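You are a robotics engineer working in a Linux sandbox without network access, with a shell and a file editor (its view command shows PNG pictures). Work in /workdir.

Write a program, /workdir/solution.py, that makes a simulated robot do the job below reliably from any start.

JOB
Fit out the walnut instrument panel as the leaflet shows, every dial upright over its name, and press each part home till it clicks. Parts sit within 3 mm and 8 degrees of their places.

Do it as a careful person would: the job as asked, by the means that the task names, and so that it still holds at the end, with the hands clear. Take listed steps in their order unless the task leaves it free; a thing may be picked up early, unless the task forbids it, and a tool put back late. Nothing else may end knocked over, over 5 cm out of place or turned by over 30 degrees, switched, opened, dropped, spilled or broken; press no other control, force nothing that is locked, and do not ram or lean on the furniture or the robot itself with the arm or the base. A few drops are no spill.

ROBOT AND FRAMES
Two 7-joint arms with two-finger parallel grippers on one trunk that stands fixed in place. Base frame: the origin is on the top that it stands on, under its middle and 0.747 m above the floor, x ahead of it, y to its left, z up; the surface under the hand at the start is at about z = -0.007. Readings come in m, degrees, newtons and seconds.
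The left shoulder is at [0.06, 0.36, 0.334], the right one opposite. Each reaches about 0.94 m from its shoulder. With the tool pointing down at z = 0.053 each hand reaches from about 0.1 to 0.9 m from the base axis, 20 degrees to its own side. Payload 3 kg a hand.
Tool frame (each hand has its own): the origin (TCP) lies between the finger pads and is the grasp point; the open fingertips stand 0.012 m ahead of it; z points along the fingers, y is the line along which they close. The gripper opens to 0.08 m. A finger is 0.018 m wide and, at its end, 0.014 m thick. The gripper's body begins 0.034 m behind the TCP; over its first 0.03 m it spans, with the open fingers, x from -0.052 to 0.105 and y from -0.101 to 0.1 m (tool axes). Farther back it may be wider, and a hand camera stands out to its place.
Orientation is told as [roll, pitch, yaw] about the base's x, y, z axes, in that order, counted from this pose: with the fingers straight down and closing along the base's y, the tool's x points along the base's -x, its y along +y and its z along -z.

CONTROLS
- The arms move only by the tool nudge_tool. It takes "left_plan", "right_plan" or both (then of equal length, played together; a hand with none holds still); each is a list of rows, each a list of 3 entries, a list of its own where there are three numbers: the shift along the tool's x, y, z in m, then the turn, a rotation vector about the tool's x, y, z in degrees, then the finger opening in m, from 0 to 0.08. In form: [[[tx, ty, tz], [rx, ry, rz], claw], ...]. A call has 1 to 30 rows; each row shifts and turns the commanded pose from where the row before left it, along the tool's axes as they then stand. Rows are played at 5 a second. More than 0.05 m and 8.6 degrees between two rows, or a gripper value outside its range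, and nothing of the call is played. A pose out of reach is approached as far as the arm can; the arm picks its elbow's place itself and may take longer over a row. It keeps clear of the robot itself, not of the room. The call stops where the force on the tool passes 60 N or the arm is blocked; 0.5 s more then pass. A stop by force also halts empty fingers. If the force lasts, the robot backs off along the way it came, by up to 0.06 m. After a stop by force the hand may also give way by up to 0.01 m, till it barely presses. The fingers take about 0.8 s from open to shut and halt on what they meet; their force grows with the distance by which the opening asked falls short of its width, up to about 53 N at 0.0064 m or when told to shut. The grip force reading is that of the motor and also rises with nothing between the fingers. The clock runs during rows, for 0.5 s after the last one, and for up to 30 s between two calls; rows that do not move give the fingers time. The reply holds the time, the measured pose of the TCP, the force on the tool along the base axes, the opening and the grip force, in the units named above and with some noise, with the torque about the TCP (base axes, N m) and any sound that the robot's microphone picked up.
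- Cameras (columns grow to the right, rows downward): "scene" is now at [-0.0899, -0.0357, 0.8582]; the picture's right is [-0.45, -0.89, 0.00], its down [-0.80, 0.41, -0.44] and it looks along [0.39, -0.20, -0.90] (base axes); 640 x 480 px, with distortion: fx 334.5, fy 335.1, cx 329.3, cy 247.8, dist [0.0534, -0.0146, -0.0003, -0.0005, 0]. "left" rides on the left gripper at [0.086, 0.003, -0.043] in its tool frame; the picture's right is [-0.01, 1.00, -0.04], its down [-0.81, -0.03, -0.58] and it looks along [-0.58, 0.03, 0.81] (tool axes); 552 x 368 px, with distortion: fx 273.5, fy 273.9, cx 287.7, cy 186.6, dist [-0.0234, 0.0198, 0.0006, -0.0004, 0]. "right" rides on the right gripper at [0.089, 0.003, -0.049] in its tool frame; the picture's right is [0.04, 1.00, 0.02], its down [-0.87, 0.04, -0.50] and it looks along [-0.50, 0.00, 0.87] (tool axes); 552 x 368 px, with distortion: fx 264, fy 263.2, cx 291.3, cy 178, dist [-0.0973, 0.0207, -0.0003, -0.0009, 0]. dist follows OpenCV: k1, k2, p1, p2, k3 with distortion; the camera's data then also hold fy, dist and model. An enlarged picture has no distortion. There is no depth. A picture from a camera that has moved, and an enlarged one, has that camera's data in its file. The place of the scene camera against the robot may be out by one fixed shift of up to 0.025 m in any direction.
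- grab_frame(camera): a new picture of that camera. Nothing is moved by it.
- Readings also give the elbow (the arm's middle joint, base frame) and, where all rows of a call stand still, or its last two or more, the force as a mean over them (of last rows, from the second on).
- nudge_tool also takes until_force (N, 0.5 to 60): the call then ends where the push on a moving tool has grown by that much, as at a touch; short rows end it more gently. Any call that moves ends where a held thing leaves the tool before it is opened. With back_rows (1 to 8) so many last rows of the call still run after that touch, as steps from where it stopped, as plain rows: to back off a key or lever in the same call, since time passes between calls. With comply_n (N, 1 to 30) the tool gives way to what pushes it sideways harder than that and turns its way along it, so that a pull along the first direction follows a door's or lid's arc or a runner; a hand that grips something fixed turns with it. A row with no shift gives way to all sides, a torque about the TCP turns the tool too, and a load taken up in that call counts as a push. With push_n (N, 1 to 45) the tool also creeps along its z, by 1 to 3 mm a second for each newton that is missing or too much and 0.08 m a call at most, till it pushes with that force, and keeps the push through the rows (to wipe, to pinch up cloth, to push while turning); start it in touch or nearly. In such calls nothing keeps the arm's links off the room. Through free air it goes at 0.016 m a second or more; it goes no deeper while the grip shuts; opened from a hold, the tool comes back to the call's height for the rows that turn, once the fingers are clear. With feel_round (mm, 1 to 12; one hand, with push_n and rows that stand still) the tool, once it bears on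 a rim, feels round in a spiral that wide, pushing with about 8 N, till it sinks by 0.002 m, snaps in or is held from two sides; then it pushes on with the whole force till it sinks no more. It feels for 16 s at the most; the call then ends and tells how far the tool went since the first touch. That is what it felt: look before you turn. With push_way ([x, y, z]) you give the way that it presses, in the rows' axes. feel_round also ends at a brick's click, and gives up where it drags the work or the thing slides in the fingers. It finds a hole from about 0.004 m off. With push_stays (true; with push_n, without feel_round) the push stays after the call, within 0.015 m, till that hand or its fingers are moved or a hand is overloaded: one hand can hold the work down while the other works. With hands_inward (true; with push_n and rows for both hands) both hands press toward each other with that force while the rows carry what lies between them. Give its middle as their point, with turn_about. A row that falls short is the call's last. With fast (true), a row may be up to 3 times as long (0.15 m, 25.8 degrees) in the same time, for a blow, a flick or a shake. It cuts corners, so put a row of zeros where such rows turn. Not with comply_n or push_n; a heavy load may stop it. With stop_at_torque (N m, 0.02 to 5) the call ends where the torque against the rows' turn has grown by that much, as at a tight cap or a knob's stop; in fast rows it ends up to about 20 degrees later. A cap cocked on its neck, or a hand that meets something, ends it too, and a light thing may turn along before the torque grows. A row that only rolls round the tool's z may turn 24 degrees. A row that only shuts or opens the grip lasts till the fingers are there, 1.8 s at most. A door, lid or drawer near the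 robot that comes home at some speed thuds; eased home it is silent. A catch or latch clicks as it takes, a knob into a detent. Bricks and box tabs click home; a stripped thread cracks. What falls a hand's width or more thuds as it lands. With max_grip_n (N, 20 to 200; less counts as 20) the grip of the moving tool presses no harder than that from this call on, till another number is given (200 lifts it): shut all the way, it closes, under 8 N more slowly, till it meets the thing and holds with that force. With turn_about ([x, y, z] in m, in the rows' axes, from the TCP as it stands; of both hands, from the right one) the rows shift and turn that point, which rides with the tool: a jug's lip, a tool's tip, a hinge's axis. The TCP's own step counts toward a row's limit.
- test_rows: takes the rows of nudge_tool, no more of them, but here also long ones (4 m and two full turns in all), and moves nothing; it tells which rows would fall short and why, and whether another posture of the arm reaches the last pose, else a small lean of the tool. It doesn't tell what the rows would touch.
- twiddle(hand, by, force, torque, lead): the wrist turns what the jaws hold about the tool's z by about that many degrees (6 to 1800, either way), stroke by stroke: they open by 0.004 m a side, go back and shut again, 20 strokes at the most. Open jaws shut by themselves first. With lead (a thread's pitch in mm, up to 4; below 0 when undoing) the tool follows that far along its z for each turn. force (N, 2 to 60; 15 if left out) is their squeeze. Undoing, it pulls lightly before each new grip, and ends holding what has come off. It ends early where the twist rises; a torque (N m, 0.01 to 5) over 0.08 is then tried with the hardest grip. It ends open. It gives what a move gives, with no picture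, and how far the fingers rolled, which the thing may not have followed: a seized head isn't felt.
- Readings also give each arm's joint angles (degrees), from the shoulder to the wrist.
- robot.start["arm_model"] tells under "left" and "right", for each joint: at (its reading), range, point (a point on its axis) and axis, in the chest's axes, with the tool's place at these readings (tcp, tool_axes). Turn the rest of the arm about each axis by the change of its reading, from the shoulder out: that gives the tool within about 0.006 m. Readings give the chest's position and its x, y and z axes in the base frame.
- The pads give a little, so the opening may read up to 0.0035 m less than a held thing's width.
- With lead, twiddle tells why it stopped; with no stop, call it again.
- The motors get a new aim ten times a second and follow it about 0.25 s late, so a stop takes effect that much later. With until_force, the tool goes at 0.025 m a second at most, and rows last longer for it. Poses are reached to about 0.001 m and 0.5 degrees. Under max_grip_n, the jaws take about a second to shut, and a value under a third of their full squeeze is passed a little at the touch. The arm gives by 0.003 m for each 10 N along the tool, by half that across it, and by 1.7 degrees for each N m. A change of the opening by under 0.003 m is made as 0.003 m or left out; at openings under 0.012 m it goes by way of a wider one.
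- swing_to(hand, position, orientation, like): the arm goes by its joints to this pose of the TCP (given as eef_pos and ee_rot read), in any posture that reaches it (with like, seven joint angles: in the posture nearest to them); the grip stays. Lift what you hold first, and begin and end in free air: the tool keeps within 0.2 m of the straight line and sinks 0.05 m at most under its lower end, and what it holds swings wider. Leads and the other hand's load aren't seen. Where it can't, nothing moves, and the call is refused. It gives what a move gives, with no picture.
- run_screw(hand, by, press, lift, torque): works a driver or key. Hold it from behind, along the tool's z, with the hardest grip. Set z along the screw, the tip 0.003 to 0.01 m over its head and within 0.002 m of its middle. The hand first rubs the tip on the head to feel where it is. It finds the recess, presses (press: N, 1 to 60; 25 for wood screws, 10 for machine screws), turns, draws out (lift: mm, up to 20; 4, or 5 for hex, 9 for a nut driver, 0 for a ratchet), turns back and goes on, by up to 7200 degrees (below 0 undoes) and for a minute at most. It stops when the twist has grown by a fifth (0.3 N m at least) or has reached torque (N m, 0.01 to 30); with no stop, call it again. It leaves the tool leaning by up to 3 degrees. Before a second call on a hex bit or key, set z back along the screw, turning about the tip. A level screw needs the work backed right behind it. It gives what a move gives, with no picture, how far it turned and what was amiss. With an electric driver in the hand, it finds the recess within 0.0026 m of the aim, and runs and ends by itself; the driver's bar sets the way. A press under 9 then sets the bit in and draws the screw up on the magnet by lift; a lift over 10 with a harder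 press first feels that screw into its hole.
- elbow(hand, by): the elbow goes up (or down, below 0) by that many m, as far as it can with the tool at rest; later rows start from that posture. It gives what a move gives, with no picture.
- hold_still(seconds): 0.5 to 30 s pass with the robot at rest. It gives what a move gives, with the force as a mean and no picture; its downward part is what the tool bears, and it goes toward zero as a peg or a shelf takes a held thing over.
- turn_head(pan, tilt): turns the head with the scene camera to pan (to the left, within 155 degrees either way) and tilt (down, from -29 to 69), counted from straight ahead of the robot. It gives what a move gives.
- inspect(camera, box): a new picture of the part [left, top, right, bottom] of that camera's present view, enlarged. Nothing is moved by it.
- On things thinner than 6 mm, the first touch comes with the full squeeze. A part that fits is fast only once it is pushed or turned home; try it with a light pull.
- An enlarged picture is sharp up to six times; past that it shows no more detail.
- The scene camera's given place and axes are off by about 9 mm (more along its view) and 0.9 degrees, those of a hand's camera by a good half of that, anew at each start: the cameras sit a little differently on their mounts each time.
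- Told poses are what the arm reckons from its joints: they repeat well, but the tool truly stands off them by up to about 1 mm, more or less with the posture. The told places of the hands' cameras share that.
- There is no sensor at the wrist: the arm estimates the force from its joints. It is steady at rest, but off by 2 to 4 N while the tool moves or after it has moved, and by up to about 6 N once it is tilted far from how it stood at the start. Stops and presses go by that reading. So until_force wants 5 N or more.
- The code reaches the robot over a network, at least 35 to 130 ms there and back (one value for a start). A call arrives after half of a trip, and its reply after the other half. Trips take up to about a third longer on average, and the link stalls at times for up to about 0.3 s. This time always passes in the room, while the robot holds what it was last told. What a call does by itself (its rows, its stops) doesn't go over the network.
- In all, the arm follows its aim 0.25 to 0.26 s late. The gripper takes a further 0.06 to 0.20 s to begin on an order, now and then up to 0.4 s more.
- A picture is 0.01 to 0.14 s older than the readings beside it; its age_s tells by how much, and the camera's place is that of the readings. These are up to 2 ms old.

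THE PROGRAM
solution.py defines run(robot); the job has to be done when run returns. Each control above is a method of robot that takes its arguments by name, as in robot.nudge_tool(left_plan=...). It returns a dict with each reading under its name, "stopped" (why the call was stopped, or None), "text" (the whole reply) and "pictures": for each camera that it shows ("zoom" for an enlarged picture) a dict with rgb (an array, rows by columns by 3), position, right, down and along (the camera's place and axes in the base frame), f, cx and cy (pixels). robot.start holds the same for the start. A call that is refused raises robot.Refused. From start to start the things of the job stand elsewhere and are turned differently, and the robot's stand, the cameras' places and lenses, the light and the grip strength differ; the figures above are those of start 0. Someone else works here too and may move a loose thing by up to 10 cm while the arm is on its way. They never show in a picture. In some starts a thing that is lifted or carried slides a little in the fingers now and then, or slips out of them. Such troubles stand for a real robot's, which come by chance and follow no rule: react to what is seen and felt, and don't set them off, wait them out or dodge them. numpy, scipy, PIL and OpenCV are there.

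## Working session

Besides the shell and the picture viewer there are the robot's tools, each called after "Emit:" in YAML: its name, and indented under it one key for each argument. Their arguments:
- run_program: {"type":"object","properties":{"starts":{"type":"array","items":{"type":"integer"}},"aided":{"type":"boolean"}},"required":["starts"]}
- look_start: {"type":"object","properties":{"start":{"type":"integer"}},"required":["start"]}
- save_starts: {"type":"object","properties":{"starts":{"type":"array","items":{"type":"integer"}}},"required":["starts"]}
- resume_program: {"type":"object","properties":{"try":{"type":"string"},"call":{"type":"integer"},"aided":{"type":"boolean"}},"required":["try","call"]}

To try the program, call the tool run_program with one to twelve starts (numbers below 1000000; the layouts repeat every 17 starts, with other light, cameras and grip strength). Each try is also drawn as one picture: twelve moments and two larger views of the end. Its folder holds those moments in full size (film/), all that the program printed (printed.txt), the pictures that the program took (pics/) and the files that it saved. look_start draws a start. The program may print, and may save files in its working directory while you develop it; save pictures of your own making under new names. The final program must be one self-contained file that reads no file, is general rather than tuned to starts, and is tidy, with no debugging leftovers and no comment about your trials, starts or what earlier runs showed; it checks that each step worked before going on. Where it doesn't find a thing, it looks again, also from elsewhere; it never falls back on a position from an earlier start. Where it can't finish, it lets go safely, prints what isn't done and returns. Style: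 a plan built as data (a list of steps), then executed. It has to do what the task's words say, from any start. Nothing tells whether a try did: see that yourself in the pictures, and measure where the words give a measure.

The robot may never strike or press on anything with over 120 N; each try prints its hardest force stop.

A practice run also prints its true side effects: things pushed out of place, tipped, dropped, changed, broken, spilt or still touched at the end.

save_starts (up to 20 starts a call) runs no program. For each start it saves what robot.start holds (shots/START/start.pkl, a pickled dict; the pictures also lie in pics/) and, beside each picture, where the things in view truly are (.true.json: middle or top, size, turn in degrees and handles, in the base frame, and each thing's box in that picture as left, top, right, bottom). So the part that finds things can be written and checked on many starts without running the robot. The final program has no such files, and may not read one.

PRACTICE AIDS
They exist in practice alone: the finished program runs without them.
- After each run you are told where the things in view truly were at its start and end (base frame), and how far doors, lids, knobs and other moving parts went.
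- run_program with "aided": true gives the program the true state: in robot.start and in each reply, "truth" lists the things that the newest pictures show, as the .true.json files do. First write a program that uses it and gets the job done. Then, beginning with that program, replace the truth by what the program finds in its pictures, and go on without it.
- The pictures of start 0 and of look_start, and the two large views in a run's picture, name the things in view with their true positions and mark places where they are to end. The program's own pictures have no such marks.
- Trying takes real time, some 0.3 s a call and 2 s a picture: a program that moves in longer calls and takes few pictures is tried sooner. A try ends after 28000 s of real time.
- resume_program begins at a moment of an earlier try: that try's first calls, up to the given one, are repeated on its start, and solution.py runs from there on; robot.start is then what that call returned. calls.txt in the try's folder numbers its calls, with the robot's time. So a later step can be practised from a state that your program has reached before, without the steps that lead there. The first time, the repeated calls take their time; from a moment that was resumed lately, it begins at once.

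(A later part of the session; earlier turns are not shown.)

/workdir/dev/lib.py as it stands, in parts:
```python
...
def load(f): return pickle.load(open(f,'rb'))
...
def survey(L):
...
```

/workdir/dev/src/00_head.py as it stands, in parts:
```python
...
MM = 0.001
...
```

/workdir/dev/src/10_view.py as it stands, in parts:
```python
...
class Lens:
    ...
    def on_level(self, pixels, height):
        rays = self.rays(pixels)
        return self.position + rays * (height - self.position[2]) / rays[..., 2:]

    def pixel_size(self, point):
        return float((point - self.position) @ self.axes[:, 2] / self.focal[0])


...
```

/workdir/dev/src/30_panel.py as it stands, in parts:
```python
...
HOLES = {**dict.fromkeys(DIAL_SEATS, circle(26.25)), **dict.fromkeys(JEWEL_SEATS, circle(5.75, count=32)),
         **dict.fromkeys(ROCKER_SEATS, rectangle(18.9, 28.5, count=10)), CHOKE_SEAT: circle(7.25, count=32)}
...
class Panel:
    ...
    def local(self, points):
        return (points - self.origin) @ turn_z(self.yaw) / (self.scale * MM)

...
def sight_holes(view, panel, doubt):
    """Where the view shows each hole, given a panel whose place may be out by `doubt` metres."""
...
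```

```bash
cd /workdir && cat dev/log.py dev/resume.py dev/sum.py dev/lib.py dev/build.sh dev/ed.py; ls dev runs
```

```text
# ======== dev logger
import pickle, time as _time
_LOG=open('log.txt','w'); _M=open('measures.pkl','wb'); _CTX={}
def _say(*a): print(*a,file=_LOG,flush=True)
def _f(v,k=1000,n=1): return '['+' '.join('%.*f'%(n,x*k) for x in np.ravel(v))+']'
def _patch(owner,name,after=None,before=None):
    old=getattr(owner,name) if owner else globals()[name]
    def new(*a,**k):
        if before: before(*a,**k)
        r=old(*a,**k)
        if after: after(r,*a,**k)
        return r
    if owner: setattr(owner,name,new)
    else: globals()[name]=new
def _played(r,A,h,rows,goal=None,**o):
    R=A.reading; p=A.pose(h); extra={k:v for k,v in R.items() if not k.startswith(('left_','right_','left joints','right joints','chest','head','pictures','text','time','stopped','stops','truth'))}
    _say('   %.1f %s n%d'%(R['time'],h[0],len(rows)),_f(p[0]),_f(tool_angles(p[1]),1,0),'e'+_f(p[0]-goal[0]) if goal else '','F'+_f(A.force(h),1,0),'w%.1f/%.0f'%(A.width(h)*1000,R[h+'_grip_force']),o or '',(R['stopped'] or '').replace('the force on the tool changed by as much as was asked; the commanded pose now li','TOUCH'+' '*100)[:110].strip(),extra or '')
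_patch(Arms,'play',_played)
def _unreached(r,A,h,poses):
    if not r:
        t=A.robot.test_rows(**{h+'_plan':[A.row(h,*q) for q in zip([A.aim[h],*poses],poses)]})
        _say('   test_rows: no',h,[str(v)[:260] for k,v in t.items() if 'short' in k])
_patch(Arms,'reaches',_unreached)
class _Spy:
    def __init__(s,r): s._r=r
    def __getattr__(s,n):
        a=getattr(s._r,n)
        if n not in('inspect',): return a
        def f(**k):
            R=a(**k); _CTX['truth']=R.get('truth'); return R
        return f
_old_arms=Arms.__init__
Arms.__init__=lambda A,r: _old_arms(A,_Spy(r))
def _truly(pose):
    T=_CTX.get('truth')
    if isinstance(T,dict): T=T.get('things') or sum([v.get('things',[]) if isinstance(v,dict) else v for v in T.values() if isinstance(v,(list,dict))],[])
    T=[t for t in T or [] if isinstance(t,dict) and 'foot_top_z' in t and max(t['size'])<0.07]
    if not T: return ''
    t=min(T,key=lambda t:np.linalg.norm(np.r_[t['centre'][:2],t['foot_top_z'][1]]-pose[0]))
    return 'TRUE %s d%s yaw %s/%.0f tilt %s'%(t['name'],_f(np.r_[t['centre'][:2],t['foot_top_z'][1]]-pose[0],1000,0),t.get('yaw'),bearing(pose[1][:,0]),t.get('tilt'))
def _elbow(A,h):
    post=A.limb[h].posture(A.aim[h])
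    if post is not None and np.linalg.norm(post[0]-A.reading[h+'_elbow'])>0.08: _say('   elbow off %.2f'%np.linalg.norm(post[0]-A.reading[h+'_elbow']),A.joints(h))
_patch(Arms,'raise_elbow',before=_elbow)
def _measured(r,pieces,guess,scale,view,reach,frame=np.eye(3)):
    if 'kind' not in _CTX: return
    _say('   measure',_CTX['stage'],_f((r[0][0]-guess[0])@frame),_f(Rotation.from_matrix(r[0][1]@guess[1].T).as_rotvec(degrees=True)@frame,1),'share %.2f'%r[1],_truly(r[0]))
    pickle.dump(dict(_CTX,guess=guess,scale=scale,views=[v.__dict__ for v in view],reach=reach,frame=frame,result=r),_M); _M.flush()
_patch(None,'measure',_measured)
_patch(None,'dial_turned',lambda r,kind,pose,*a: 'kind' in _CTX and _say('   dial turn %.1f agreement %.2f'%(bearing((pose[1].T@r[0][1])[:,0]),r[1])))
for _n,_v in list(vars(Handling).items()):
    if callable(_v) and _n not in ('__init__','at_pick','over_pick','over_goal','load','in_reach','holds'):
        def _b(H,*a,_n=_n,**k): _CTX.update(stage=_n,kind=H.kind.name,panel=H.panel.__dict__,goal=H.way.goal); _say('  '+_n)
        _patch(Handling,_n,before=_b)
def _chosen(r,F,kind,seat,*a):
    w=r[0].way; _CTX['seat']=seat; _say('==',kind.name,seat,w.hand,'direct' if r[1] else 'RELAY','cost %.1f'%w.cost,'grip',_f(tool_angles(w.grip[1]),1,0),'spin',w.spin,'from',_f(w.part.pose[0],1000,0),'width %.1f'%(w.width*1000))
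_patch(Fitter,'choose',_chosen)
_patch(None,'adjust',lambda r,p,m,v,d: _say('adjust',d,r[1],_f(r[0].origin),'%.2f %.4f'%(r[0].yaw,r[0].scale),[_f(m[h]) for h in HANDS]))
_SV={}
_patch(Workplace,'calibrate',lambda r,W,views,d: _SV.update(views=views))
def _furnished(r,W,points,views):
    pickle.dump(dict(start=dict(W.arms.robot.start),panel=W.panel.__dict__,mounts=W.arms.mount,points=points,fixtures=W.fixtures,loose=[(p.kind.name,p.pose) for p in W.loose],views=[v.__dict__ for v in _SV['views']]),open('survey.pkl','wb'))
    _say('furnished',len(points),len(W.loose))
_patch(Workplace,'furnish',_furnished)
_old_init=Trouble.__init__
def _trouble(self,*a): _old_init(self,*a); _say('!! TROUBLE',*a)
Trouble.__init__=_trouble
_patch(Workplace,'look_round',lambda r,W,s: _say('   looked round',_f(s,1000,0),[(p.kind.name,_f(p.pose[0],1000,0)) for p in W.loose if apart(p.pose[0],s)<0.15],'missing',[k.name for k in W.missing()]),lambda W,s:_CTX.pop('kind',0))

# ======== dev resume helper
KINDS={k.name:k for ks in LAID_OUT.values() for k in ks}
def restored(robot,folder,fitted=True):
    d=pickle.load(open(f'/workdir/runs/{folder}/survey.pkl','rb'))
    robot=_Spy(robot); robot.start=dict(robot._r.start,arm_model=d['start']['arm_model'],pictures={h:robot.grab_frame(camera=h)['pictures'][h] for h in HANDS})
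    F=Fitter(robot); W=F.place
    W.panel=Panel(**d['panel']); F.arms.mount.update(d['mounts']); W.fixtures=d['fixtures']
    W.loose=[Part(KINDS[n],p) for n,p in d['loose']]
    if fitted:
        W.loose=[]
        for kinds,seats in LEAFLET:
            for k,s in zip(kinds,seats): W.fitted[k,s]=Part(k,seat_pose(k,s,W.panel))
    W.room=W.room_without()
    return F,W,F.arms
import sys,re,glob
# one line per transfer: take offset/share, hold offset/tilt/share, touches in insertion, press
for a in sys.argv[1:] or [sorted(glob.glob('runs/*'))[-1][5:8]]:
  for d in sorted(glob.glob('runs/%03d_start'%int(a.split(':')[0])+(a.split(':')[1] if ':' in a else '*'))):
    print('#',d); stage=''; out=''
    for l in open(d+'/log.txt'):
        l=l.rstrip(); n=lambda k: re.findall(r'\[([^\]]*)\]',l)[k].split()
        if l.startswith('=='):
            print(out); m=re.match(r'== (.*) \((-?\d+),.*\) (\w)\w+ (\w+) cost (\S+) grip \[(\S+) (\S+) (\S+)\]',l)
            out='%s %s %s%s c%s g%s/%s'%(m[1].replace(' gauge','').replace('choke ',''),m[2],m[3].upper(),'' if m[4]=='direct' else ' '+m[4],m[5],m[6],m[7])+('' if float(m[8])==0 else '/'+m[8])
        elif re.match(r'  \w',l): stage=l.strip()
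        elif l.startswith('   measure'):
            s=re.search(r'share (\S+)',l)[1]; v=list(map(float,n(0))); r=list(map(float,n(1)))
            big=max(map(abs,v))>1.2 or max(map(abs,r))>2
            out+=' %s%s'%(l.split()[1][:1],s[1:])+(' %s%s'%(v,r) if big else '').replace(', ',' ').replace('-0.0','0').replace('0.0','0')
        elif 'dial turn' in l:
            t,g=l.split()[2],l.split()[4]
            if abs(float(t))>2 or float(g)<.4: out+=' dial %s/%s'%(t,g)
        elif l.startswith('!!') or 'test_rows' in l or 'note' in l: out+='\n   '+l.strip().replace('; the commanded pose is now the measured one','').replace('TROUBLE ','')[:200]
        elif 'looked' in l: out+=' looked, missing'+l.split('missing')[1]
        elif l.startswith('adjust'): out='cal '+' '.join(l.split()[2:11])
        elif re.match(r'   \d',l):
            if 'snap' in l: out+=' SNAP@%s(%s)'%(stage[:1],' '.join(n(-1)))
            elif 'TOUCH' in l and stage!='press': out+=' !%s%s'%(stage[:1],n(2)[2])
            elif 'TOUCH' in l: pass
            elif ('stopped' in l or 'reach' in l or 'heard' in l): out+='\n   *'+stage+' '+l.strip()[:150]
    print(out)
import glob,pickle,json,os,time,sys
for _f in sorted(glob.glob('/workdir/dev/src/*.py')): exec(compile(open(_f).read(),_f,'exec'))
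np.set_printoptions(precision=4,suppress=True,linewidth=170)
def load(f): return pickle.load(open(f,'rb'))
def put(name,im): cv2.imwrite(f'/workdir/v/{name}.png',np.clip(im,0,255).astype(np.uint8)[...,::-1] if im.ndim==3 else np.clip(im,0,255).astype(np.uint8))
def tile(ims,cols):
    H=max(i.shape[0] for i in ims); W=max(i.shape[1] for i in ims)
    M=np.zeros((H*-(-len(ims)//cols),W*cols,3),np.uint8)
    for k,i in enumerate(ims): M[k//cols*H:k//cols*H+i.shape[0],k%cols*W:k%cols*W+i.shape[1]]=np.clip(i if i.ndim==3 else i[...,None],0,255)
    return M
def mk(d):
    v=View.__new__(View); v.__dict__.update(d); return v
def last(): return sorted(glob.glob('/workdir/runs/*'))[-1]
def truth(L):
    T={}
    for f in glob.glob('/workdir/shots/*/pics/*.true.json'):
        if int(f.split('/')[3])%17==L%17:
            for t in json.load(open(f))['things']:
                if not any(k[0]==t['name'] and np.linalg.norm(np.array(k[1])-t['centre'])<0.004 for k in T): T[(t['name'],tuple(t['centre']))]=t
    return list(T.values())
def survey(L):
    d=load(glob.glob(f'/workdir/runs/01[123]_start{L}/survey.pkl')[0])
    for k in ('top','cal'): d[k]=[mk(v) for v in d[k]]
    for k in ('wide','near'): d[k]={h:[mk(v) for v in vs] for h,vs in d[k].items()}
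    c=f'/workdir/v/cal{L}.pkl'
    if not os.path.exists(c):
        panel=Panel(**d['panel']); mounts={h:np.zeros(6) for h in HANDS}; log=[]
        high=d['cal'][0:3]+d['cal'][9:12]
        for doubt in (0.02,0.006,0.002):
            panel,n=adjust(panel,mounts,high+(sum(d['near'].values(),[]) if doubt<0.01 else []),doubt); log.append(list(n.values()))
        m0={h:m.copy() for h,m in mounts.items()}; p0=panel
        for doubt in (0.004,0.0015):
            panel,n=adjust(panel,mounts,d['cal']+sum(d['near'].values(),[]),doubt); log.append(list(n.values()))
        print(L,log,'d',((panel.origin-p0.origin)*1000).round(1),[((mounts[h]-m0[h])[:3]*1000).round(1).tolist() for h in HANDS])
        pickle.dump((panel.__dict__,mounts),open(c,'wb'))
    p,d['mounts']=load(c); d['panel']=Panel(**p)
    for v in d['top']+d['cal']+sum(d['wide'].values(),[])+sum(d['near'].values(),[]): v.correct(d['mounts'][v.hand])
    return d
def ortho(views,grid):
    acc=0;w=0
    for v in views:
        k=v.shows(grid)*np.exp(-np.sum((grid-v.position)[...,:2]**2,-1)/0.005)+1e-30*0
        acc=acc+v.colours(grid)*k[...,None]; w=w+k
    return acc/np.maximum(w,1e-200)[...,None]
def sub(f,a,b,n=1):
    f='/workdir/dev/src/'+f; s=open(f).read(); assert a in s,(f,a); open(f,'w').write(s.replace(a,b,n))
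def draw(v,pieces,pose,s,size=360,pad=25,k=2,gain=1.3,other=None):
    im=cv2.resize(np.clip(v.rgb*gain,0,255).astype(np.uint8),None,fx=k,fy=k,interpolation=cv2.INTER_CUBIC)
    for ps,col in ([(other,(0,255,255))] if other else [])+[(pose,(255,0,255))]:
        q=(v.project(visible_outline(pieces,ps,s,v)[:,:3])+.5)*k-.5
        for p in q: cv2.circle(im,tuple(np.round(p*16).astype(int)),20,col,-1,cv2.LINE_AA,4)
    a=np.maximum(q.min(0)-pad,0).astype(int); b=(q.max(0)+pad).astype(int)
    im=im[a[1]:b[1],a[0]:b[0]][::-1,::-1]
    f=size/max(im.shape[:2]); return cv2.resize(im,None,fx=f,fy=f,interpolation=cv2.INTER_AREA)
def stream(f):
    o=[];f=open(f,'rb')
    while True:
        try:o.append(pickle.load(f))
        except Exception:return o
#!/bin/bash
cd /workdir; cat dev/src/*.py "$@" > solution.py; python3 -m py_compile solution.py && rm -rf __pycache__
def sub(f,a,b,n=1):
    f='/workdir/dev/src/'+f if not f.startswith('/') else f; s=open(f).read(); assert a in s,(f,a); open(f,'w').write(s.replace(a,b,n))
dev:
base.py
build.sh
ed.py
lib.py
log.py
mont.py
press.py
resume.py
src
sum.py
t1.py
t10.py
t11.py
t12.py
t13.py
t14.py
t15.py
t2.py
t20.py
t3.py
t4.py
t5.py
t6.py
t7.py
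t8.py
t9.py
x1.py
x2.py
x3.py
x4.py
x5.py
x6.py
x7.py
x8.py
x9.py

runs:
002_start2
003_start2
004_start2
007_start0
007_start11
007_start16
007_start7
008_start0
009_start2
010_start2
011_start0
011_start9
012_start1
012_start2
012_start3
012_start4
012_start5
012_start6
012_start7
012_start8
013_start10
013_start11
013_start12
013_start13
013_start14
013_start15
013_start16
014_start2
015_start2
016_start2
017_start2
018_start2
019_start2
020_start2
021_start4
022_start2
023_start2
024_start0
024_start2
024_start4
025_start2
026_start2
027_start2
028_start2
029_start2
```

```bash
cd /workdir && tail -32 runs/024_start4/log.txt | cut -c1-230; grep -n -B12 -A12 "left the tool" runs/024_start0/log.txt | cut -c1-200 | head -50
```

```text
   test_rows: no left ["row 1 (row 1: the arm would meet the robot's body; short by 0.155 m and 0.0 degrees; another posture of the arm reaches the last pose)"]
   test_rows: no left ["row 1 (row 1: the arm would meet the robot's body; short by 0.155 m and 0.0 degrees; another posture of the arm reaches the last pose)"]
!! TROUBLE no hand can bring the choke pull to its seat
   test_rows: no left ["row 1 (row 1: the arm would meet the robot's body; short by 0.155 m and 0.0 degrees; another posture of the arm reaches the last pose)"]
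   test_rows: no left ["row 1 (row 1: the arm would meet the robot's body; short by 0.155 m and 0.0 degrees; another posture of the arm reaches the last pose)"]
   test_rows: no left ["row 1 (row 1: the arm would meet the robot's body; short by 0.155 m and 0.0 degrees; another posture of the arm reaches the last pose)"]
   test_rows: no left ["row 1 (row 1: the arm would meet the robot's body; short by 0.155 m and 0.0 degrees; another posture of the arm reaches the last pose)"]
   test_rows: no left ["row 1 (row 1: the arm would meet the robot's body; short by 0.155 m and 0.0 degrees; another posture of the arm reaches the last pose)"]
   test_rows: no left ["row 1 (row 1: the arm would meet the robot's body; short by 0.155 m and 0.0 degrees; another posture of the arm reaches the last pose)"]
   test_rows: no left ["row 1 (row 1: the arm would meet the robot's body; short by 0.155 m and 0.0 degrees; another posture of the arm reaches the last pose)"]
   test_rows: no left ["row 1 (row 1: the arm would meet the robot's body; short by 0.155 m and 0.0 degrees; another posture of the arm reaches the last pose)"]
!! TROUBLE no hand can bring the choke pull to its seat
   473.5 l n30 [193.2 -293.1 55.5] [-152 -8 -0] e[-116.8 -723.1 -644.5] F[-0 1 -3] w17.0/63   {'left hand out of reach, approached as far as the arm can': "row 1 (row 1: the arm would meet the robot's body; short by 0.019 m and 0.
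!! TROUBLE the left hand did not get through: out of reach
   test_rows: no left ["row 1 (row 1: the arm would meet the robot's body; short by 0.155 m and 0.0 degrees; another posture of the arm reaches the last pose)"]
   test_rows: no left ["row 1 (row 1: the arm would meet the robot's body; short by 0.155 m and 0.0 degrees; another posture of the arm reaches the last pose)"]
   test_rows: no left ["row 1 (row 1: the arm would meet the robot's body; short by 0.155 m and 0.0 degrees; another posture of the arm reaches the last pose)"]
   test_rows: no left ["row 1 (row 1: the arm would meet the robot's body; short by 0.155 m and 0.0 degrees; another posture of the arm reaches the last pose)"]
   test_rows: no left ["row 1 (row 1: the arm would meet the robot's body; short by 0.155 m and 0.0 degrees; another posture of the arm reaches the last pose)"]
   475.9 l n30 [193.2 -293.1 55.5] [-152 -8 -0] e[-116.8 -723.1 -644.5] F[-0 1 -2] w17.0/63   {'left hand out of reach, approached as far as the arm can': "row 1 (row 1: the arm would meet the robot's body; short by 0.019 m and 0.
!! TROUBLE the left hand did not get through: out of reach
   477.7 l n30 [193.2 -293.1 55.5] [-152 -8 -0] e[-116.8 -723.1 -644.5] F[-1 1 -2] w17.0/63   {'left hand out of reach, approached as far as the arm can': "row 1 (row 1: the arm would meet the robot's body; short by 0.019 m and 0.
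!! TROUBLE the left hand did not get through: out of reach
   test_rows: no left ["row 1 (row 1: the arm would meet the robot's body; short by 0.155 m and 0.0 degrees; another posture of the arm reaches the last pose)"]
   test_rows: no left ["row 1 (row 1: the arm would meet the robot's body; short by 0.155 m and 0.0 degrees; another posture of the arm reaches the last pose)"]
   test_rows: no left ["row 1 (row 1: the arm would meet the robot's body; short by 0.155 m and 0.0 degrees; another posture of the arm reaches the last pose)"]
   test_rows: no left ["row 1 (row 1: the arm would meet the robot's body; short by 0.155 m and 0.0 degrees; another posture of the arm reaches the last pose)"]
   test_rows: no left ["row 1 (row 1: the arm would meet the robot's body; short by 0.155 m and 0.0 degrees; another posture of the arm reaches the last pose)"]
   480.1 l n30 [193.2 -293.1 55.5] [-152 -8 -0] e[-116.8 -723.1 -644.5] F[-1 1 -2] w17.0/63   {'left hand out of reach, approached as far as the arm can': "row 1 (row 1: the arm would meet the robot's body; short by 0.019 m and 0.
!! TROUBLE the left hand did not get through: out of reach
   480.9 l n30 [193.2 -293.1 55.5] [-152 -8 -0] e[-116.8 -723.1 -644.5] F[-1 1 -3] w17.0/63   {'left hand out of reach, approached as far as the arm can': "row 1 (row 1: the arm would meet the robot's body; short by 0.019 m and 0.
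!! TROUBLE the left hand did not get through: out of reach
380-   604.5 r n5 [250.8 160.6 17.8] [-136 0 0] e[0.3 0.1 1.1] F[-0 0 3] w36.8/52 {'until_force': 8.0}  
381-  let_go
382-   605.9 r n1 [251.0 160.7 16.6] [-136 0 0] e[0.3 0.2 -0.7] F[-0 -0 0] w42.8/0   
383-   607.0 r n3 [250.2 160.4 45.7] [-136 0 0] e[-0.6 -0.2 0.1] F[0 0 -0] w42.8/0   
384-   614.9 r n32 [307.8 -430.5 699.5] [-0 18 0] e[-2.2 -0.5 -0.5] F[-1 1 -1] w42.8/0   
385-== black rocker (57, -53) left direct cost 2.0 grip [90 23 0] spin 0 from [250 160 28] width 24.9
386-  take
387-   620.0 l n21 [248.8 161.4 75.9] [-46 23 -0] e[-1.2 1.4 -1.4] F[-0 -1 -0] w35.7/0   
388-   measure take [1.5 0.7 0.0] [0.0 0.0 0.4] share 0.69 TRUE black dash rocker d[-1 0 1] yaw 44.0/-136 tilt 0
389-   623.2 l n13 [250.3 161.4 19.7] [-46 23 -0] e[-1.2 0.7 -1.6] F[-2 1 2] w35.7/0 {'until_force': 8.0}  
390-   624.2 l n1 [250.3 161.4 19.8] [-46 23 -0] e[-0.6 0.3 -0.7] F[-1 1 2] w24.8/53   
391-  insert
392:   626.3 l n26 [249.8 68.4 114.2] [-38 23 0] e[0.0 346.0 0.1] F[-1 0 -1] w0.0/41  stopped in row 9 (left hand): the held thing left the tool; the commanded pose is now the measured one 
393:!! TROUBLE the left hand did not get through: stopped in row 9 (left hand): the held thing left the tool; the commanded pose is now the measured one
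394-  let_go
395-   627.5 l n1 [249.6 68.1 114.3] [-38 23 0] e[-0.2 -0.3 0.1] F[-1 0 -0] w31.1/0   
396-   628.6 l n3 [249.5 67.7 142.8] [-38 23 0] e[-0.2 -0.6 -0.6] F[-2 0 0] w31.1/0   
397-== black rocker (57, -53) left direct cost 1.9 grip [90 23 0] spin 0 from [252 161 28] width 24.9
398-  take
399-   631.4 l n8 [251.7 161.1 77.9] [-46 23 -0] e[0.2 0.4 0.6] F[-0 0 2] w36.1/0   
400-   measure take [0.0 -0.0 0.0] [0.0 0.0 -0.1] share 0.00 TRUE cream choke pull d[223 -23 26] yaw 159.0/-136 tilt 0
401-!! TROUBLE the black rocker is not where it was
402-  back_off
403-   632.2 l n1 [251.7 161.2 77.9] [-46 23 -0] e[0.1 0.3 0.3] F[0 0 2] w36.1/0   
404-   633.6 l n4 [251.3 161.2 117.7] [-46 23 -0] e[-0.4 0.1 -0.0] F[-1 2 -0] w36.1/0   
405-   637.4 l n14 [373.0 95.1 466.5] [-1 22 0] e[-1.0 -0.6 -0.2] F[0 0 0] w79.6/0   
```

```bash
cd /workdir && grep -B4 -A1 "^   [0-9].*left the tool" runs/023_start2/log.txt | cut -c1-200; python3 dev/sum.py 24:0 | cut -c1-200
```

```text
   dial turn -0.0 agreement 0.62
   272.1 l n10 [340.0 331.2 50.1] [-56 23 -0] e[-0.1 0.1 0.4] F[-1 -0 -1] w65.0/0 {'until_force': 8.0}  
   273.6 l n1 [340.1 331.1 50.2] [-56 23 -0] e[0.0 -0.0 0.3] F[-1 -1 -1] w53.0/41   
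  insert
   276.0 l n17 [353.8 112.8 142.3] [-64 23 0] e[0.4 237.7 8.3] F[0 -0 -1] w0.0/27  stopped in row 8 (left hand): the held thing left the tool; the commanded pose is now the measured one 
!! TROUBLE the left hand did not get through: stopped in row 8 (left hand): the held thing left the tool; the commanded pose is now the measured one
--
   dial turn -0.0 agreement 0.49
   318.3 r n9 [203.2 361.3 45.3] [-19 45 -0] e[-0.3 -0.6 -1.0] F[-0 -1 3] w65.0/0 {'until_force': 8.0}  
   320.0 r n1 [203.3 361.3 45.6] [-19 45 -0] e[-0.1 -0.3 -0.2] F[-0 -1 3] w52.8/41   
  insert
   321.5 r n18 [203.8 361.0 167.1] [-19 45 -0] e[-139.4 273.7 37.7] F[-0 -2 3] w0.0/32  stopped in row 4 (right hand): the held thing left the tool; the commanded pose is now the measured one 
!! TROUBLE the right hand did not get through: stopped in row 4 (right hand): the held thing left the tool; the commanded pose is now the measured one
# runs/024_start0
cal {'left': 106, 'right': 134} [309.5 -217.0 69.0] -90.99 1.0813
fuel -152 R c0.2 g135/0 t.83 c.71 SNAP@p(-1 0 11)
oil -76 L c2.0 g-45/-8 t.08 [-0.2 3.4 0][0 0 0] dial 113.0/0.06
   !! the oil gauge is not where it was looked, missing []
oil -76 L c0.2 g30/0 t.83 c.66 SNAP@p(-3 4 15)
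clock 0 L c0.4 g15/0 t.84 c.59 SNAP@p(-1 7 24)
water 76 R c1.5 g150/16 t.87 c.69 SNAP@p(-1 1 -0)
volts 152 R c1.6 g135/16 t.89 c.71 SNAP@p(-0 0 -0)
green jewel -190 R c2.4 g0/16 t.91 c.77 SNAP@c(1 0 -2)
red jewel -114 R c0.9 g0/8 t.85 c.64 !c19.3 SNAP@p(-1 0 -1)
blue jewel -38 R c2.4 g0/-22 t.56 [0.6 1.6 0][0 0 0] c.83 !c21.1 !c21.1 !c20.9 !c20.9 !c20.9 !c21.0 !c20.9 !c20.9 !c20.8 !c19.6 !c19.1 !c19.2 !c19.3 SNAP@p(0 -0 -1)
yellow jewel 38 R c3.5 g0/35 t.80 c.45 SNAP@p(-0 3 -0)
orange jewel 114 R c2.5 g0/30 t.76 c.81 !c1.1 SNAP@p(-7 -0 26)
green jewel 190 R c2.4 g0/30 t.88 c.83 !c0.8 SNAP@p(-1 1 1)
black rocker -114 R c4.7 g0/8 t.67 c.35 !c10.2 SNAP@p(-7 -10 41)
red rocker -57 R c4.7 g0/23 t.67 c.54 SNAP@p(-4 -8 42)
black rocker 57 R RELAY c2.7 g0/0 t.58
black rocker 57 L c2.0 g90/23 t.69 [1.5 0.7 0][0 0 0.4]
   *insert 626.3 l n26 [249.8 68.4 114.2] [-38 23 0] e[0.0 346.0 0.1] F[-1 0 -1] w0.0/41  stopped in row 9 (left hand): the held thing left the tool; the command
   !! the left hand did not get through: stopped in row 9 (left hand): the held thing left the tool
black rocker 57 L c1.9 g90/23 t.00
   !! the black rocker is not where it was looked, missing ['black rocker']
black rocker 57 R RELAY c8.6 g90/60 t.78
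   !! the black rocker could not be brought into its seat
black rocker 114 R c4.3 g90/45 t.81 c.31 SNAP@p(-5 3 45)
   !! no hand can bring the black rocker to its seat
ferrule 0 L c2.2 g0/23 t.85 c.76 SNAP@p(-2 10 46)
pull 0 L c0.8 g0/8 t.53 c.55
   !! the choke pull has not clicked home
knob -174 R c1.8 g0/-8 t.54 c.53 !c1.1 SNAP@p(-5 -7 39)
knob 174 R c4.8 g0/45 t.50 c.65 [2.1 0 -8.4][0 -3.3 0] !c1.9 SNAP@p(-6 2 47)
```

```bash
cd /workdir && python3 dev/sum.py 23 24:2 | cut -c1-170 | grep -v "^   " ; grep -n "n[0-9]* .*would meet" runs/024_start4/log.txt | head -2 | cut -c1-250; grep -B8 -m1 "l n[0-9]* .*would meet" runs/024_start4/log.txt | cut -c1-200; awk 'NR<4' runs/024_start4/calls.txt | cut -c1-200
```

```text
# runs/023_start2
cal {'left': 162, 'right': 182} [303.8 14.5 62.7] -87.26 0.9318
fuel -152 L c1.9 g45/23 t.81 c.82 SNAP@p(-4 2 22)
clock 0 R c3.3 g45/35 t.91 c.74 SNAP@p(1 -2 1)
water 76 L c0.4 g15/0 t.00 dial 145.0/0.11
water 76 L c2.4 g120/8 t.86 c.77 [-0.8 0 2.2][0 0.1 0] !c1.2 SNAP@p(-8 8 29)
volts 152 L c2.1 g30/23 t.85
volts 152 L c1.8 g30/23 t.00 dial -10.0/0.20
oil -76 R c6.2 g45/45 t.74
oil -76 R c6.1 g45/45 t.09 [-1.5 -0.3 0][0 0 0] dial -76.5/0.12
oil -76 R c3.7 g-150/-22 t.76 c.73 dial -4.0/0.39 SNAP@p(-3 -12 31)
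green jewel -190 R c3.4 g0/30 t.88 c.96 SNAP@p(0 -2 3)
red jewel -114 R c3.1 g0/16 t.84 c.82 SNAP@p(-0 0 2)
blue jewel -38 R c1.5 g0/8 t.86 c.66 !c16.9
blue jewel -38 R c1.3 g0/8 t.83 c.71 SNAP@p(1 -1 1)
yellow jewel 38 L c1.0 g0/0 t.66 c.80 SNAP@p(-0 0 -2)
orange jewel 114 R c1.3 g0/16 t.85 [1.3 -0.1 0][0 0 0] c.80 !c0.8 SNAP@p(1 -0 2)
green jewel 190 L c1.2 g0/-8 t.71 c.78 !c0.7 SNAP@p(-5 4 20)
black rocker -114 R c2.1 g90/23 t.78 c.71 SNAP@p(-0 -3 8)
red rocker -57 R c2.3 g90/0 t.86 c.82 !c15.6
red rocker -57 R c2.2 g90/0 t.87 c.81 [1.0 -0.1 3.8][0 -0.8 0] !c4.0 SNAP@p(2 0 0)
black rocker 57 R c0.3 g90/0 t.75 c.51 !c16.3
black rocker 57 R c0.3 g90/0 t.75 c.57 SNAP@p(-0 -8 25)
black rocker 114 R RELAY c3.8 g0/-15 t.57 !s0.9
black rocker 114 R c1.2 g90/0 t.75 c.57 !c16.1
black rocker 114 R c0.8 g90/0 t.76 c.57 !c15.5
black rocker 114 R c0.8 g90/0 t.75 c.61 SNAP@p(-0 2 2)
ferrule 0 L c1.2 g0/8 t.89 c.78 !c1.0 SNAP@p(-4 9 32)
pull 0 L c0.8 g0/8 t.59 c.84
knob -174 R c2.0 g0/16 t.69 c.75 !c1.7 SNAP@p(-4 -11 38)
knob 174 R c2.1 g0/16 t.77 c.52 !c1.6 SNAP@p(-6 -6 40)
# runs/024_start2
cal {'left': 167, 'right': 188} [303.8 14.5 62.3] -87.28 0.9321
fuel -152 L c2.1 g45/23 t.82 c.71 SNAP@p(-5 3 22)
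clock 0 R c5.3 g45/35 t.88 c.75 SNAP@p(-1 -4 23)
water 76 L c0.3 g30/0 t.87 c.75 SNAP@p(-2 4 27)
volts 152 L c2.0 g30/23 t.84 c.73 SNAP@p(-3 4 17)
oil -76 R c6.2 g45/45 t.80 c.86 SNAP@p(-1 -2 24)
green jewel -190 R c3.4 g0/30 t.93 c.97 SNAP@p(0 -1 4)
red jewel -114 R c3.1 g0/16 t.87 c.90 !c1.6 SNAP@p(-3 -6 20)
blue jewel -38 R c1.5 g0/8 t.84 c.69 !c17.9 !c17.6 !c17.6 !c17.6 !c17.6 !c17.7 !c18.1 !c18.2 !c18.0 !c18.3 !c17.7 SNAP@p(-0 -1 2)
yellow jewel 38 L c0.9 g0/0 t.61 c.79 SNAP@c(0 -1 0)
orange jewel 114 R c1.4 g0/16 t.82 [1.3 -0.2 0][0 0 0] c.86 !c0.9 SNAP@p(-1 -1 2)
green jewel 190 L c1.6 g0/0 t.83 c.60 SNAP@p(-2 3 16)
black rocker -114 R c2.1 g90/23 t.79 c.70 !c10.0 !c10.0 SNAP@p(0 -2 2)
red rocker -57 R c2.3 g90/0 t.84 c.74 SNAP@p(-2 -7 20)
black rocker 57 R c0.3 g90/0 t.74 c.46 SNAP@p(-4 -4 22)
black rocker 114 R RELAY c4.9 g0/-22 t.63
black rocker 114 R c1.2 g90/0 t.73 c.53 SNAP@p(-0 0 1)
ferrule 0 L c1.2 g0/8 t.95 c.72 !c1.6 SNAP@p(-2 8 43)
pull 0 L c0.8 g0/8 t.56 c.76 [-1.4 -0.3 0.9][0 -0.1 0]
knob -174 R c2.1 g0/16 t.61 c.49 SNAP@p(-3 -9 46)
knob 174 R c2.1 g0/16 t.60 c.49 SNAP@p(-4 -6 38)
272:   449.5 l n27 [193.1 -292.8 50.1] [-152 -8 -0] e[-74.4 -225.5 -80.4] F[-2 -0 -1] w17.3/63   {'left hand out of reach, approached as far as the arm can': "row 1 (row 1: the arm would meet the robot's body; short by 0.006 m and 0.0 degrees)"}
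275:   450.5 l n5 [193.2 -293.0 55.5] [-152 -8 -0] e[0.1 -0.2 -24.6] F[-1 1 -3] w17.3/63   {'left hand out of reach, approached as far as the arm can': "row 2 (row 2: the arm would meet the robot's body; short by 0.006 m and 0.0 degrees)"}
== green jewel (190, -8) left direct cost 1.5 grip [0 -8 0] spin 300 from [195 -293 44] width 19.5
  take
   445.0 l n29 [193.6 -292.0 83.0] [-153 -8 -0] e[-1.3 0.6 0.7] F[-2 0 0] w30.0/0   
   elbow off 0.11 [ 45.1  46.   35.4 100.6 -25.7  41.  -62. ]
   measure take [-0.7 -0.4 0.0] [0.0 0.0 -0.0] share 0.61 TRUE green warning jewel d[1 -0 1] yaw -115.0/-93 tilt 0
   447.6 l n9 [193.0 -292.9 44.7] [-152 -8 -0] e[-1.2 0.1 0.9] F[-1 -0 1] w30.0/0 {'until_force': 8.0}  
   448.8 l n1 [192.9 -293.0 44.8] [-152 -8 -0] e[-0.7 -0.1 0.6] F[-1 -0 1] w17.3/64   
  insert
   449.5 l n27 [193.1 -292.8 50.1] [-152 -8 -0] e[-74.4 -225.5 -80.4] F[-2 -0 -1] w17.3/63   {'left hand out of reach, approached as far as the arm can': "row 1 (row 1: the arm would meet the robot's 
1 4.4 s nudge_tool
2 4.5 s grab_frame
3 9.2 s nudge_tool
```

```bash
cd /workdir && cat > dev/t21.py <<'E'
exec(open('/workdir/dev/lib.py').read())
for run in ('024_start0','024_start2','024_start4'):
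    d=load(f'runs/{run}/survey.pkl'); P=Panel(**d['panel']); R={s:[] for s in HOLES}
    for v in map(mk,d['views']):
        if v.pixel_size(P.origin)>0.9*MM: continue
        for s,px in sight_holes(v,P,0.003):
            R[s].append(P.local(v.on_level(px,P.origin[2]))[:2]-s)
    print(run,' '.join('%s:%s'%(s,np.median(r,0).round(1)) for s,r in R.items() if r))
E
python3 dev/t21.py; grep -A42 "== blue jewel" runs/024_start2/log.txt | cut -c1-130
```

```text
024_start0 (-152, 46):[0.  0.1] (-76, 46):[0. 0.] (0, 46):[-0.1  0.1] (76, 46):[-0.3 -0.2] (-190, -8):[-0.  0.] (-114, -8):[-0. -0.] (-38, -8):[-0.  0.] (38, -8):[-0.2  0. ] (-114, -53):[0.2 0.1] (-57, -53):[ 0. -0.] (57, -53):[-0.3 -0.1] (0, -53):[-0.1  0.1]
024_start2 (-152, 46):[-0.1  0. ] (-76, 46):[-0.1  0.1] (0, 46):[-0.1  0.2] (76, 46):[-0.1  0. ] (152, 46):[0.  0.1] (-190, -8):[-0.4 -0.1] (-114, -8):[-0.3 -0. ] (-38, -8):[-0.2  0. ] (38, -8):[-0.1  0.1] (114, -8):[-0.1  0.1] (190, -8):[-0.2  0.3] (-114, -53):[-0.2 -0. ] (-57, -53):[-0.1  0.1] (57, -53):[-0.1  0.1] (114, -53):[-0.2  0.1] (0, -53):[-0.1  0.2]
024_start4 (-76, 46):[0.  0.3] (0, 46):[-0.   0.1] (76, 46):[-0.1  0.1] (152, 46):[-0.1  0. ] (-38, -8):[-0.1  0.1] (38, -8):[-0.  -0.1] (114, -8):[-0.1 -0. ] (190, -8):[-0.1 -0.1] (-57, -53):[-0.3  0.2] (57, -53):[0. 0.] (114, -53):[-0.1  0. ] (0, -53):[ 0.1 -0. ]
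== blue jewel (-38, -8) right direct cost 1.5 grip [0 8 0] spin 60 from [366 -285 36] width 16.8
  take
   396.3 r n15 [366.4 -284.8 77.5] [-27 8 -0] e[0.0 -0.1 -2.1] F[1 0 3] w28.1/0   
   measure take [1.0 -0.7 0.0] [0.0 0.0 -0.0] share 0.84 TRUE blue warning jewel d[-0 0 0] yaw 19.0/-87 tilt 0
   399.1 r n10 [368.2 -285.8 36.8] [-27 8 -0] e[0.8 -0.4 -0.3] F[1 -2 3] w28.1/0 {'until_force': 8.0}  
   400.4 r n1 [368.2 -285.8 36.8] [-27 8 -0] e[0.4 -0.2 -0.1] F[0 -2 3] w14.8/41   
  insert
   405.4 r n22 [296.2 49.8 112.2] [2 8 0] e[0.6 0.3 -1.0] F[3 -1 2] w14.8/41   
  check_hold
   measure check_hold [-0.7 -0.1 0.9] [0.0 0.2 -0.0] share 0.69 TRUE blue warning jewel d[0 -1 0] yaw 48.0/2 tilt 0
   406.9 r n3 [296.6 50.1 97.6] [3 7 0] e[0.3 0.4 -0.7] F[-0 0 2] w14.8/41   
   408.2 r n6 [297.1 50.1 93.6] [2 8 0] e[0.8 0.4 17.9] F[-0 -2 3] w14.8/41 {'until_force': 8.0} stopped in row 4 (right hand): TO
   409.5 r n5 [297.0 50.0 93.3] [2 8 0] e[-0.1 -0.1 17.6] F[0 -2 3] w14.8/41 {'until_force': 14} stopped in row 3 (right hand): TO
   410.9 r n5 [296.8 50.2 93.3] [3 7 -0] e[-0.2 0.2 17.6] F[1 -3 3] w14.8/41 {'until_force': 20} stopped in row 4 (right hand): TO
   411.7 r n1 [296.5 50.0 96.3] [3 7 -0] e[-0.3 -0.2 0.0] F[0 -1 2] w14.8/41   
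   412.5 r n1 [297.2 49.1 97.9] [3 8 -0] e[-0.6 -0.6 -0.4] F[2 -2 2] w14.8/41   
   414.0 r n6 [297.3 50.1 93.3] [3 8 -0] e[-0.5 0.4 17.6] F[1 1 2] w14.8/41 {'until_force': 8.0} stopped in row 4 (right hand): TO
   415.2 r n5 [297.3 50.1 93.3] [2 8 0] e[0.0 0.0 17.6] F[0 -0 1] w14.8/41 {'until_force': 14} stopped in row 3 (right hand): TOUC
   416.6 r n5 [297.2 50.0 93.4] [2 8 0] e[-0.1 -0.1 17.7] F[0 -0 3] w14.8/41 {'until_force': 20} stopped in row 4 (right hand): TO
   417.4 r n1 [298.3 50.4 96.2] [2 8 0] e[1.1 0.4 -0.2] F[1 1 1] w14.8/41   
   418.2 r n1 [297.2 50.0 98.2] [3 7 0] e[0.2 -1.0 -0.1] F[1 2 2] w14.8/40   
   419.6 r n6 [297.2 50.8 93.8] [3 7 0] e[0.2 -0.2 18.1] F[-1 0 4] w14.8/41 {'until_force': 8.0} stopped in row 4 (right hand): TO
   420.9 r n5 [297.4 50.9 93.9] [3 8 -0] e[0.2 0.1 18.2] F[0 0 3] w14.8/41 {'until_force': 14} stopped in row 3 (right hand): TOUC
   422.2 r n5 [297.3 50.9 93.7] [3 8 -0] e[-0.1 0.0 18.0] F[0 -0 2] w14.8/41 {'until_force': 20} stopped in row 4 (right hand): TO
   423.0 r n1 [297.3 51.0 97.1] [3 8 -0] e[0.0 0.1 0.4] F[0 -1 2] w14.8/41   
   423.8 r n1 [295.1 51.1 98.0] [2 8 0] e[-0.4 0.1 -0.3] F[-0 0 2] w14.8/42   
   425.2 r n6 [295.4 50.8 94.0] [2 8 0] e[-0.1 -0.2 18.3] F[-0 1 2] w14.8/40 {'until_force': 8.0} stopped in row 4 (right hand): T
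   426.4 r n5 [296.1 51.0 93.4] [3 8 0] e[0.7 0.2 17.7] F[-1 -1 2] w14.8/41 {'until_force': 14} stopped in row 3 (right hand): TOU
   428.0 r n5 [296.2 50.3 76.7] [3 8 -0] e[0.1 -0.7 1.0] F[5 -4 6] w15.1/41 {'until_force': 20}  
  let_go
   429.5 r n1 [296.2 50.2 76.7] [3 8 0] e[0.0 -0.4 0.5] F[2 -0 2] w22.9/0   
   430.7 r n3 [295.4 51.1 94.7] [3 8 0] e[-0.8 0.7 -0.5] F[-1 -2 1] w22.9/0   
  press
   432.0 r n1 [295.5 51.0 94.6] [3 8 0] e[-0.3 0.2 -0.3] F[-1 -2 1] w0.0/32   
   433.0 r n2 [287.7 49.0 94.4] [3 8 -0] e[0.3 -0.1 -0.2] F[0 -1 2] w0.0/31   
   434.4 r n4 [287.1 49.1 89.8] [3 8 -0] e[-0.3 -0.0 5.4] F[-0 -1 2] w0.0/32 {'until_force': 8.0} stopped in row 4 (right hand): T
   435.4 r n2 [287.3 49.1 103.7] [3 8 -0] e[0.2 0.0 -0.1] F[-0 -1 2] w0.0/32   
   441.0 r n21 [309.0 -431.1 699.1] [0 18 0] e[-1.0 -1.1 -0.9] F[2 -2 2] w0.0/32   
== yellow jewel (38, -8) left direct cost 0.9 grip [0 0 0] spin 0 from [330 -281 36] width 16.8
  take
   447.4 l n27 [328.6 -280.7 78.6] [-87 0 0] e[-1.2 0.4 0.1] F[0 -1 1] w27.6/0   
   measure take [0.1 -0.3 0.0] [0.0 -0.0 0.0] share 0.61 TRUE yellow warning jewel d[0 0 0] yaw -29.0/-87 tilt 0
   450.3 l n10 [329.7 -282.0 35.6] [-87 0 0] e[-0.1 -0.6 -0.3] F[-1 -2 3] w27.6/0 {'until_force': 8.0}  
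```

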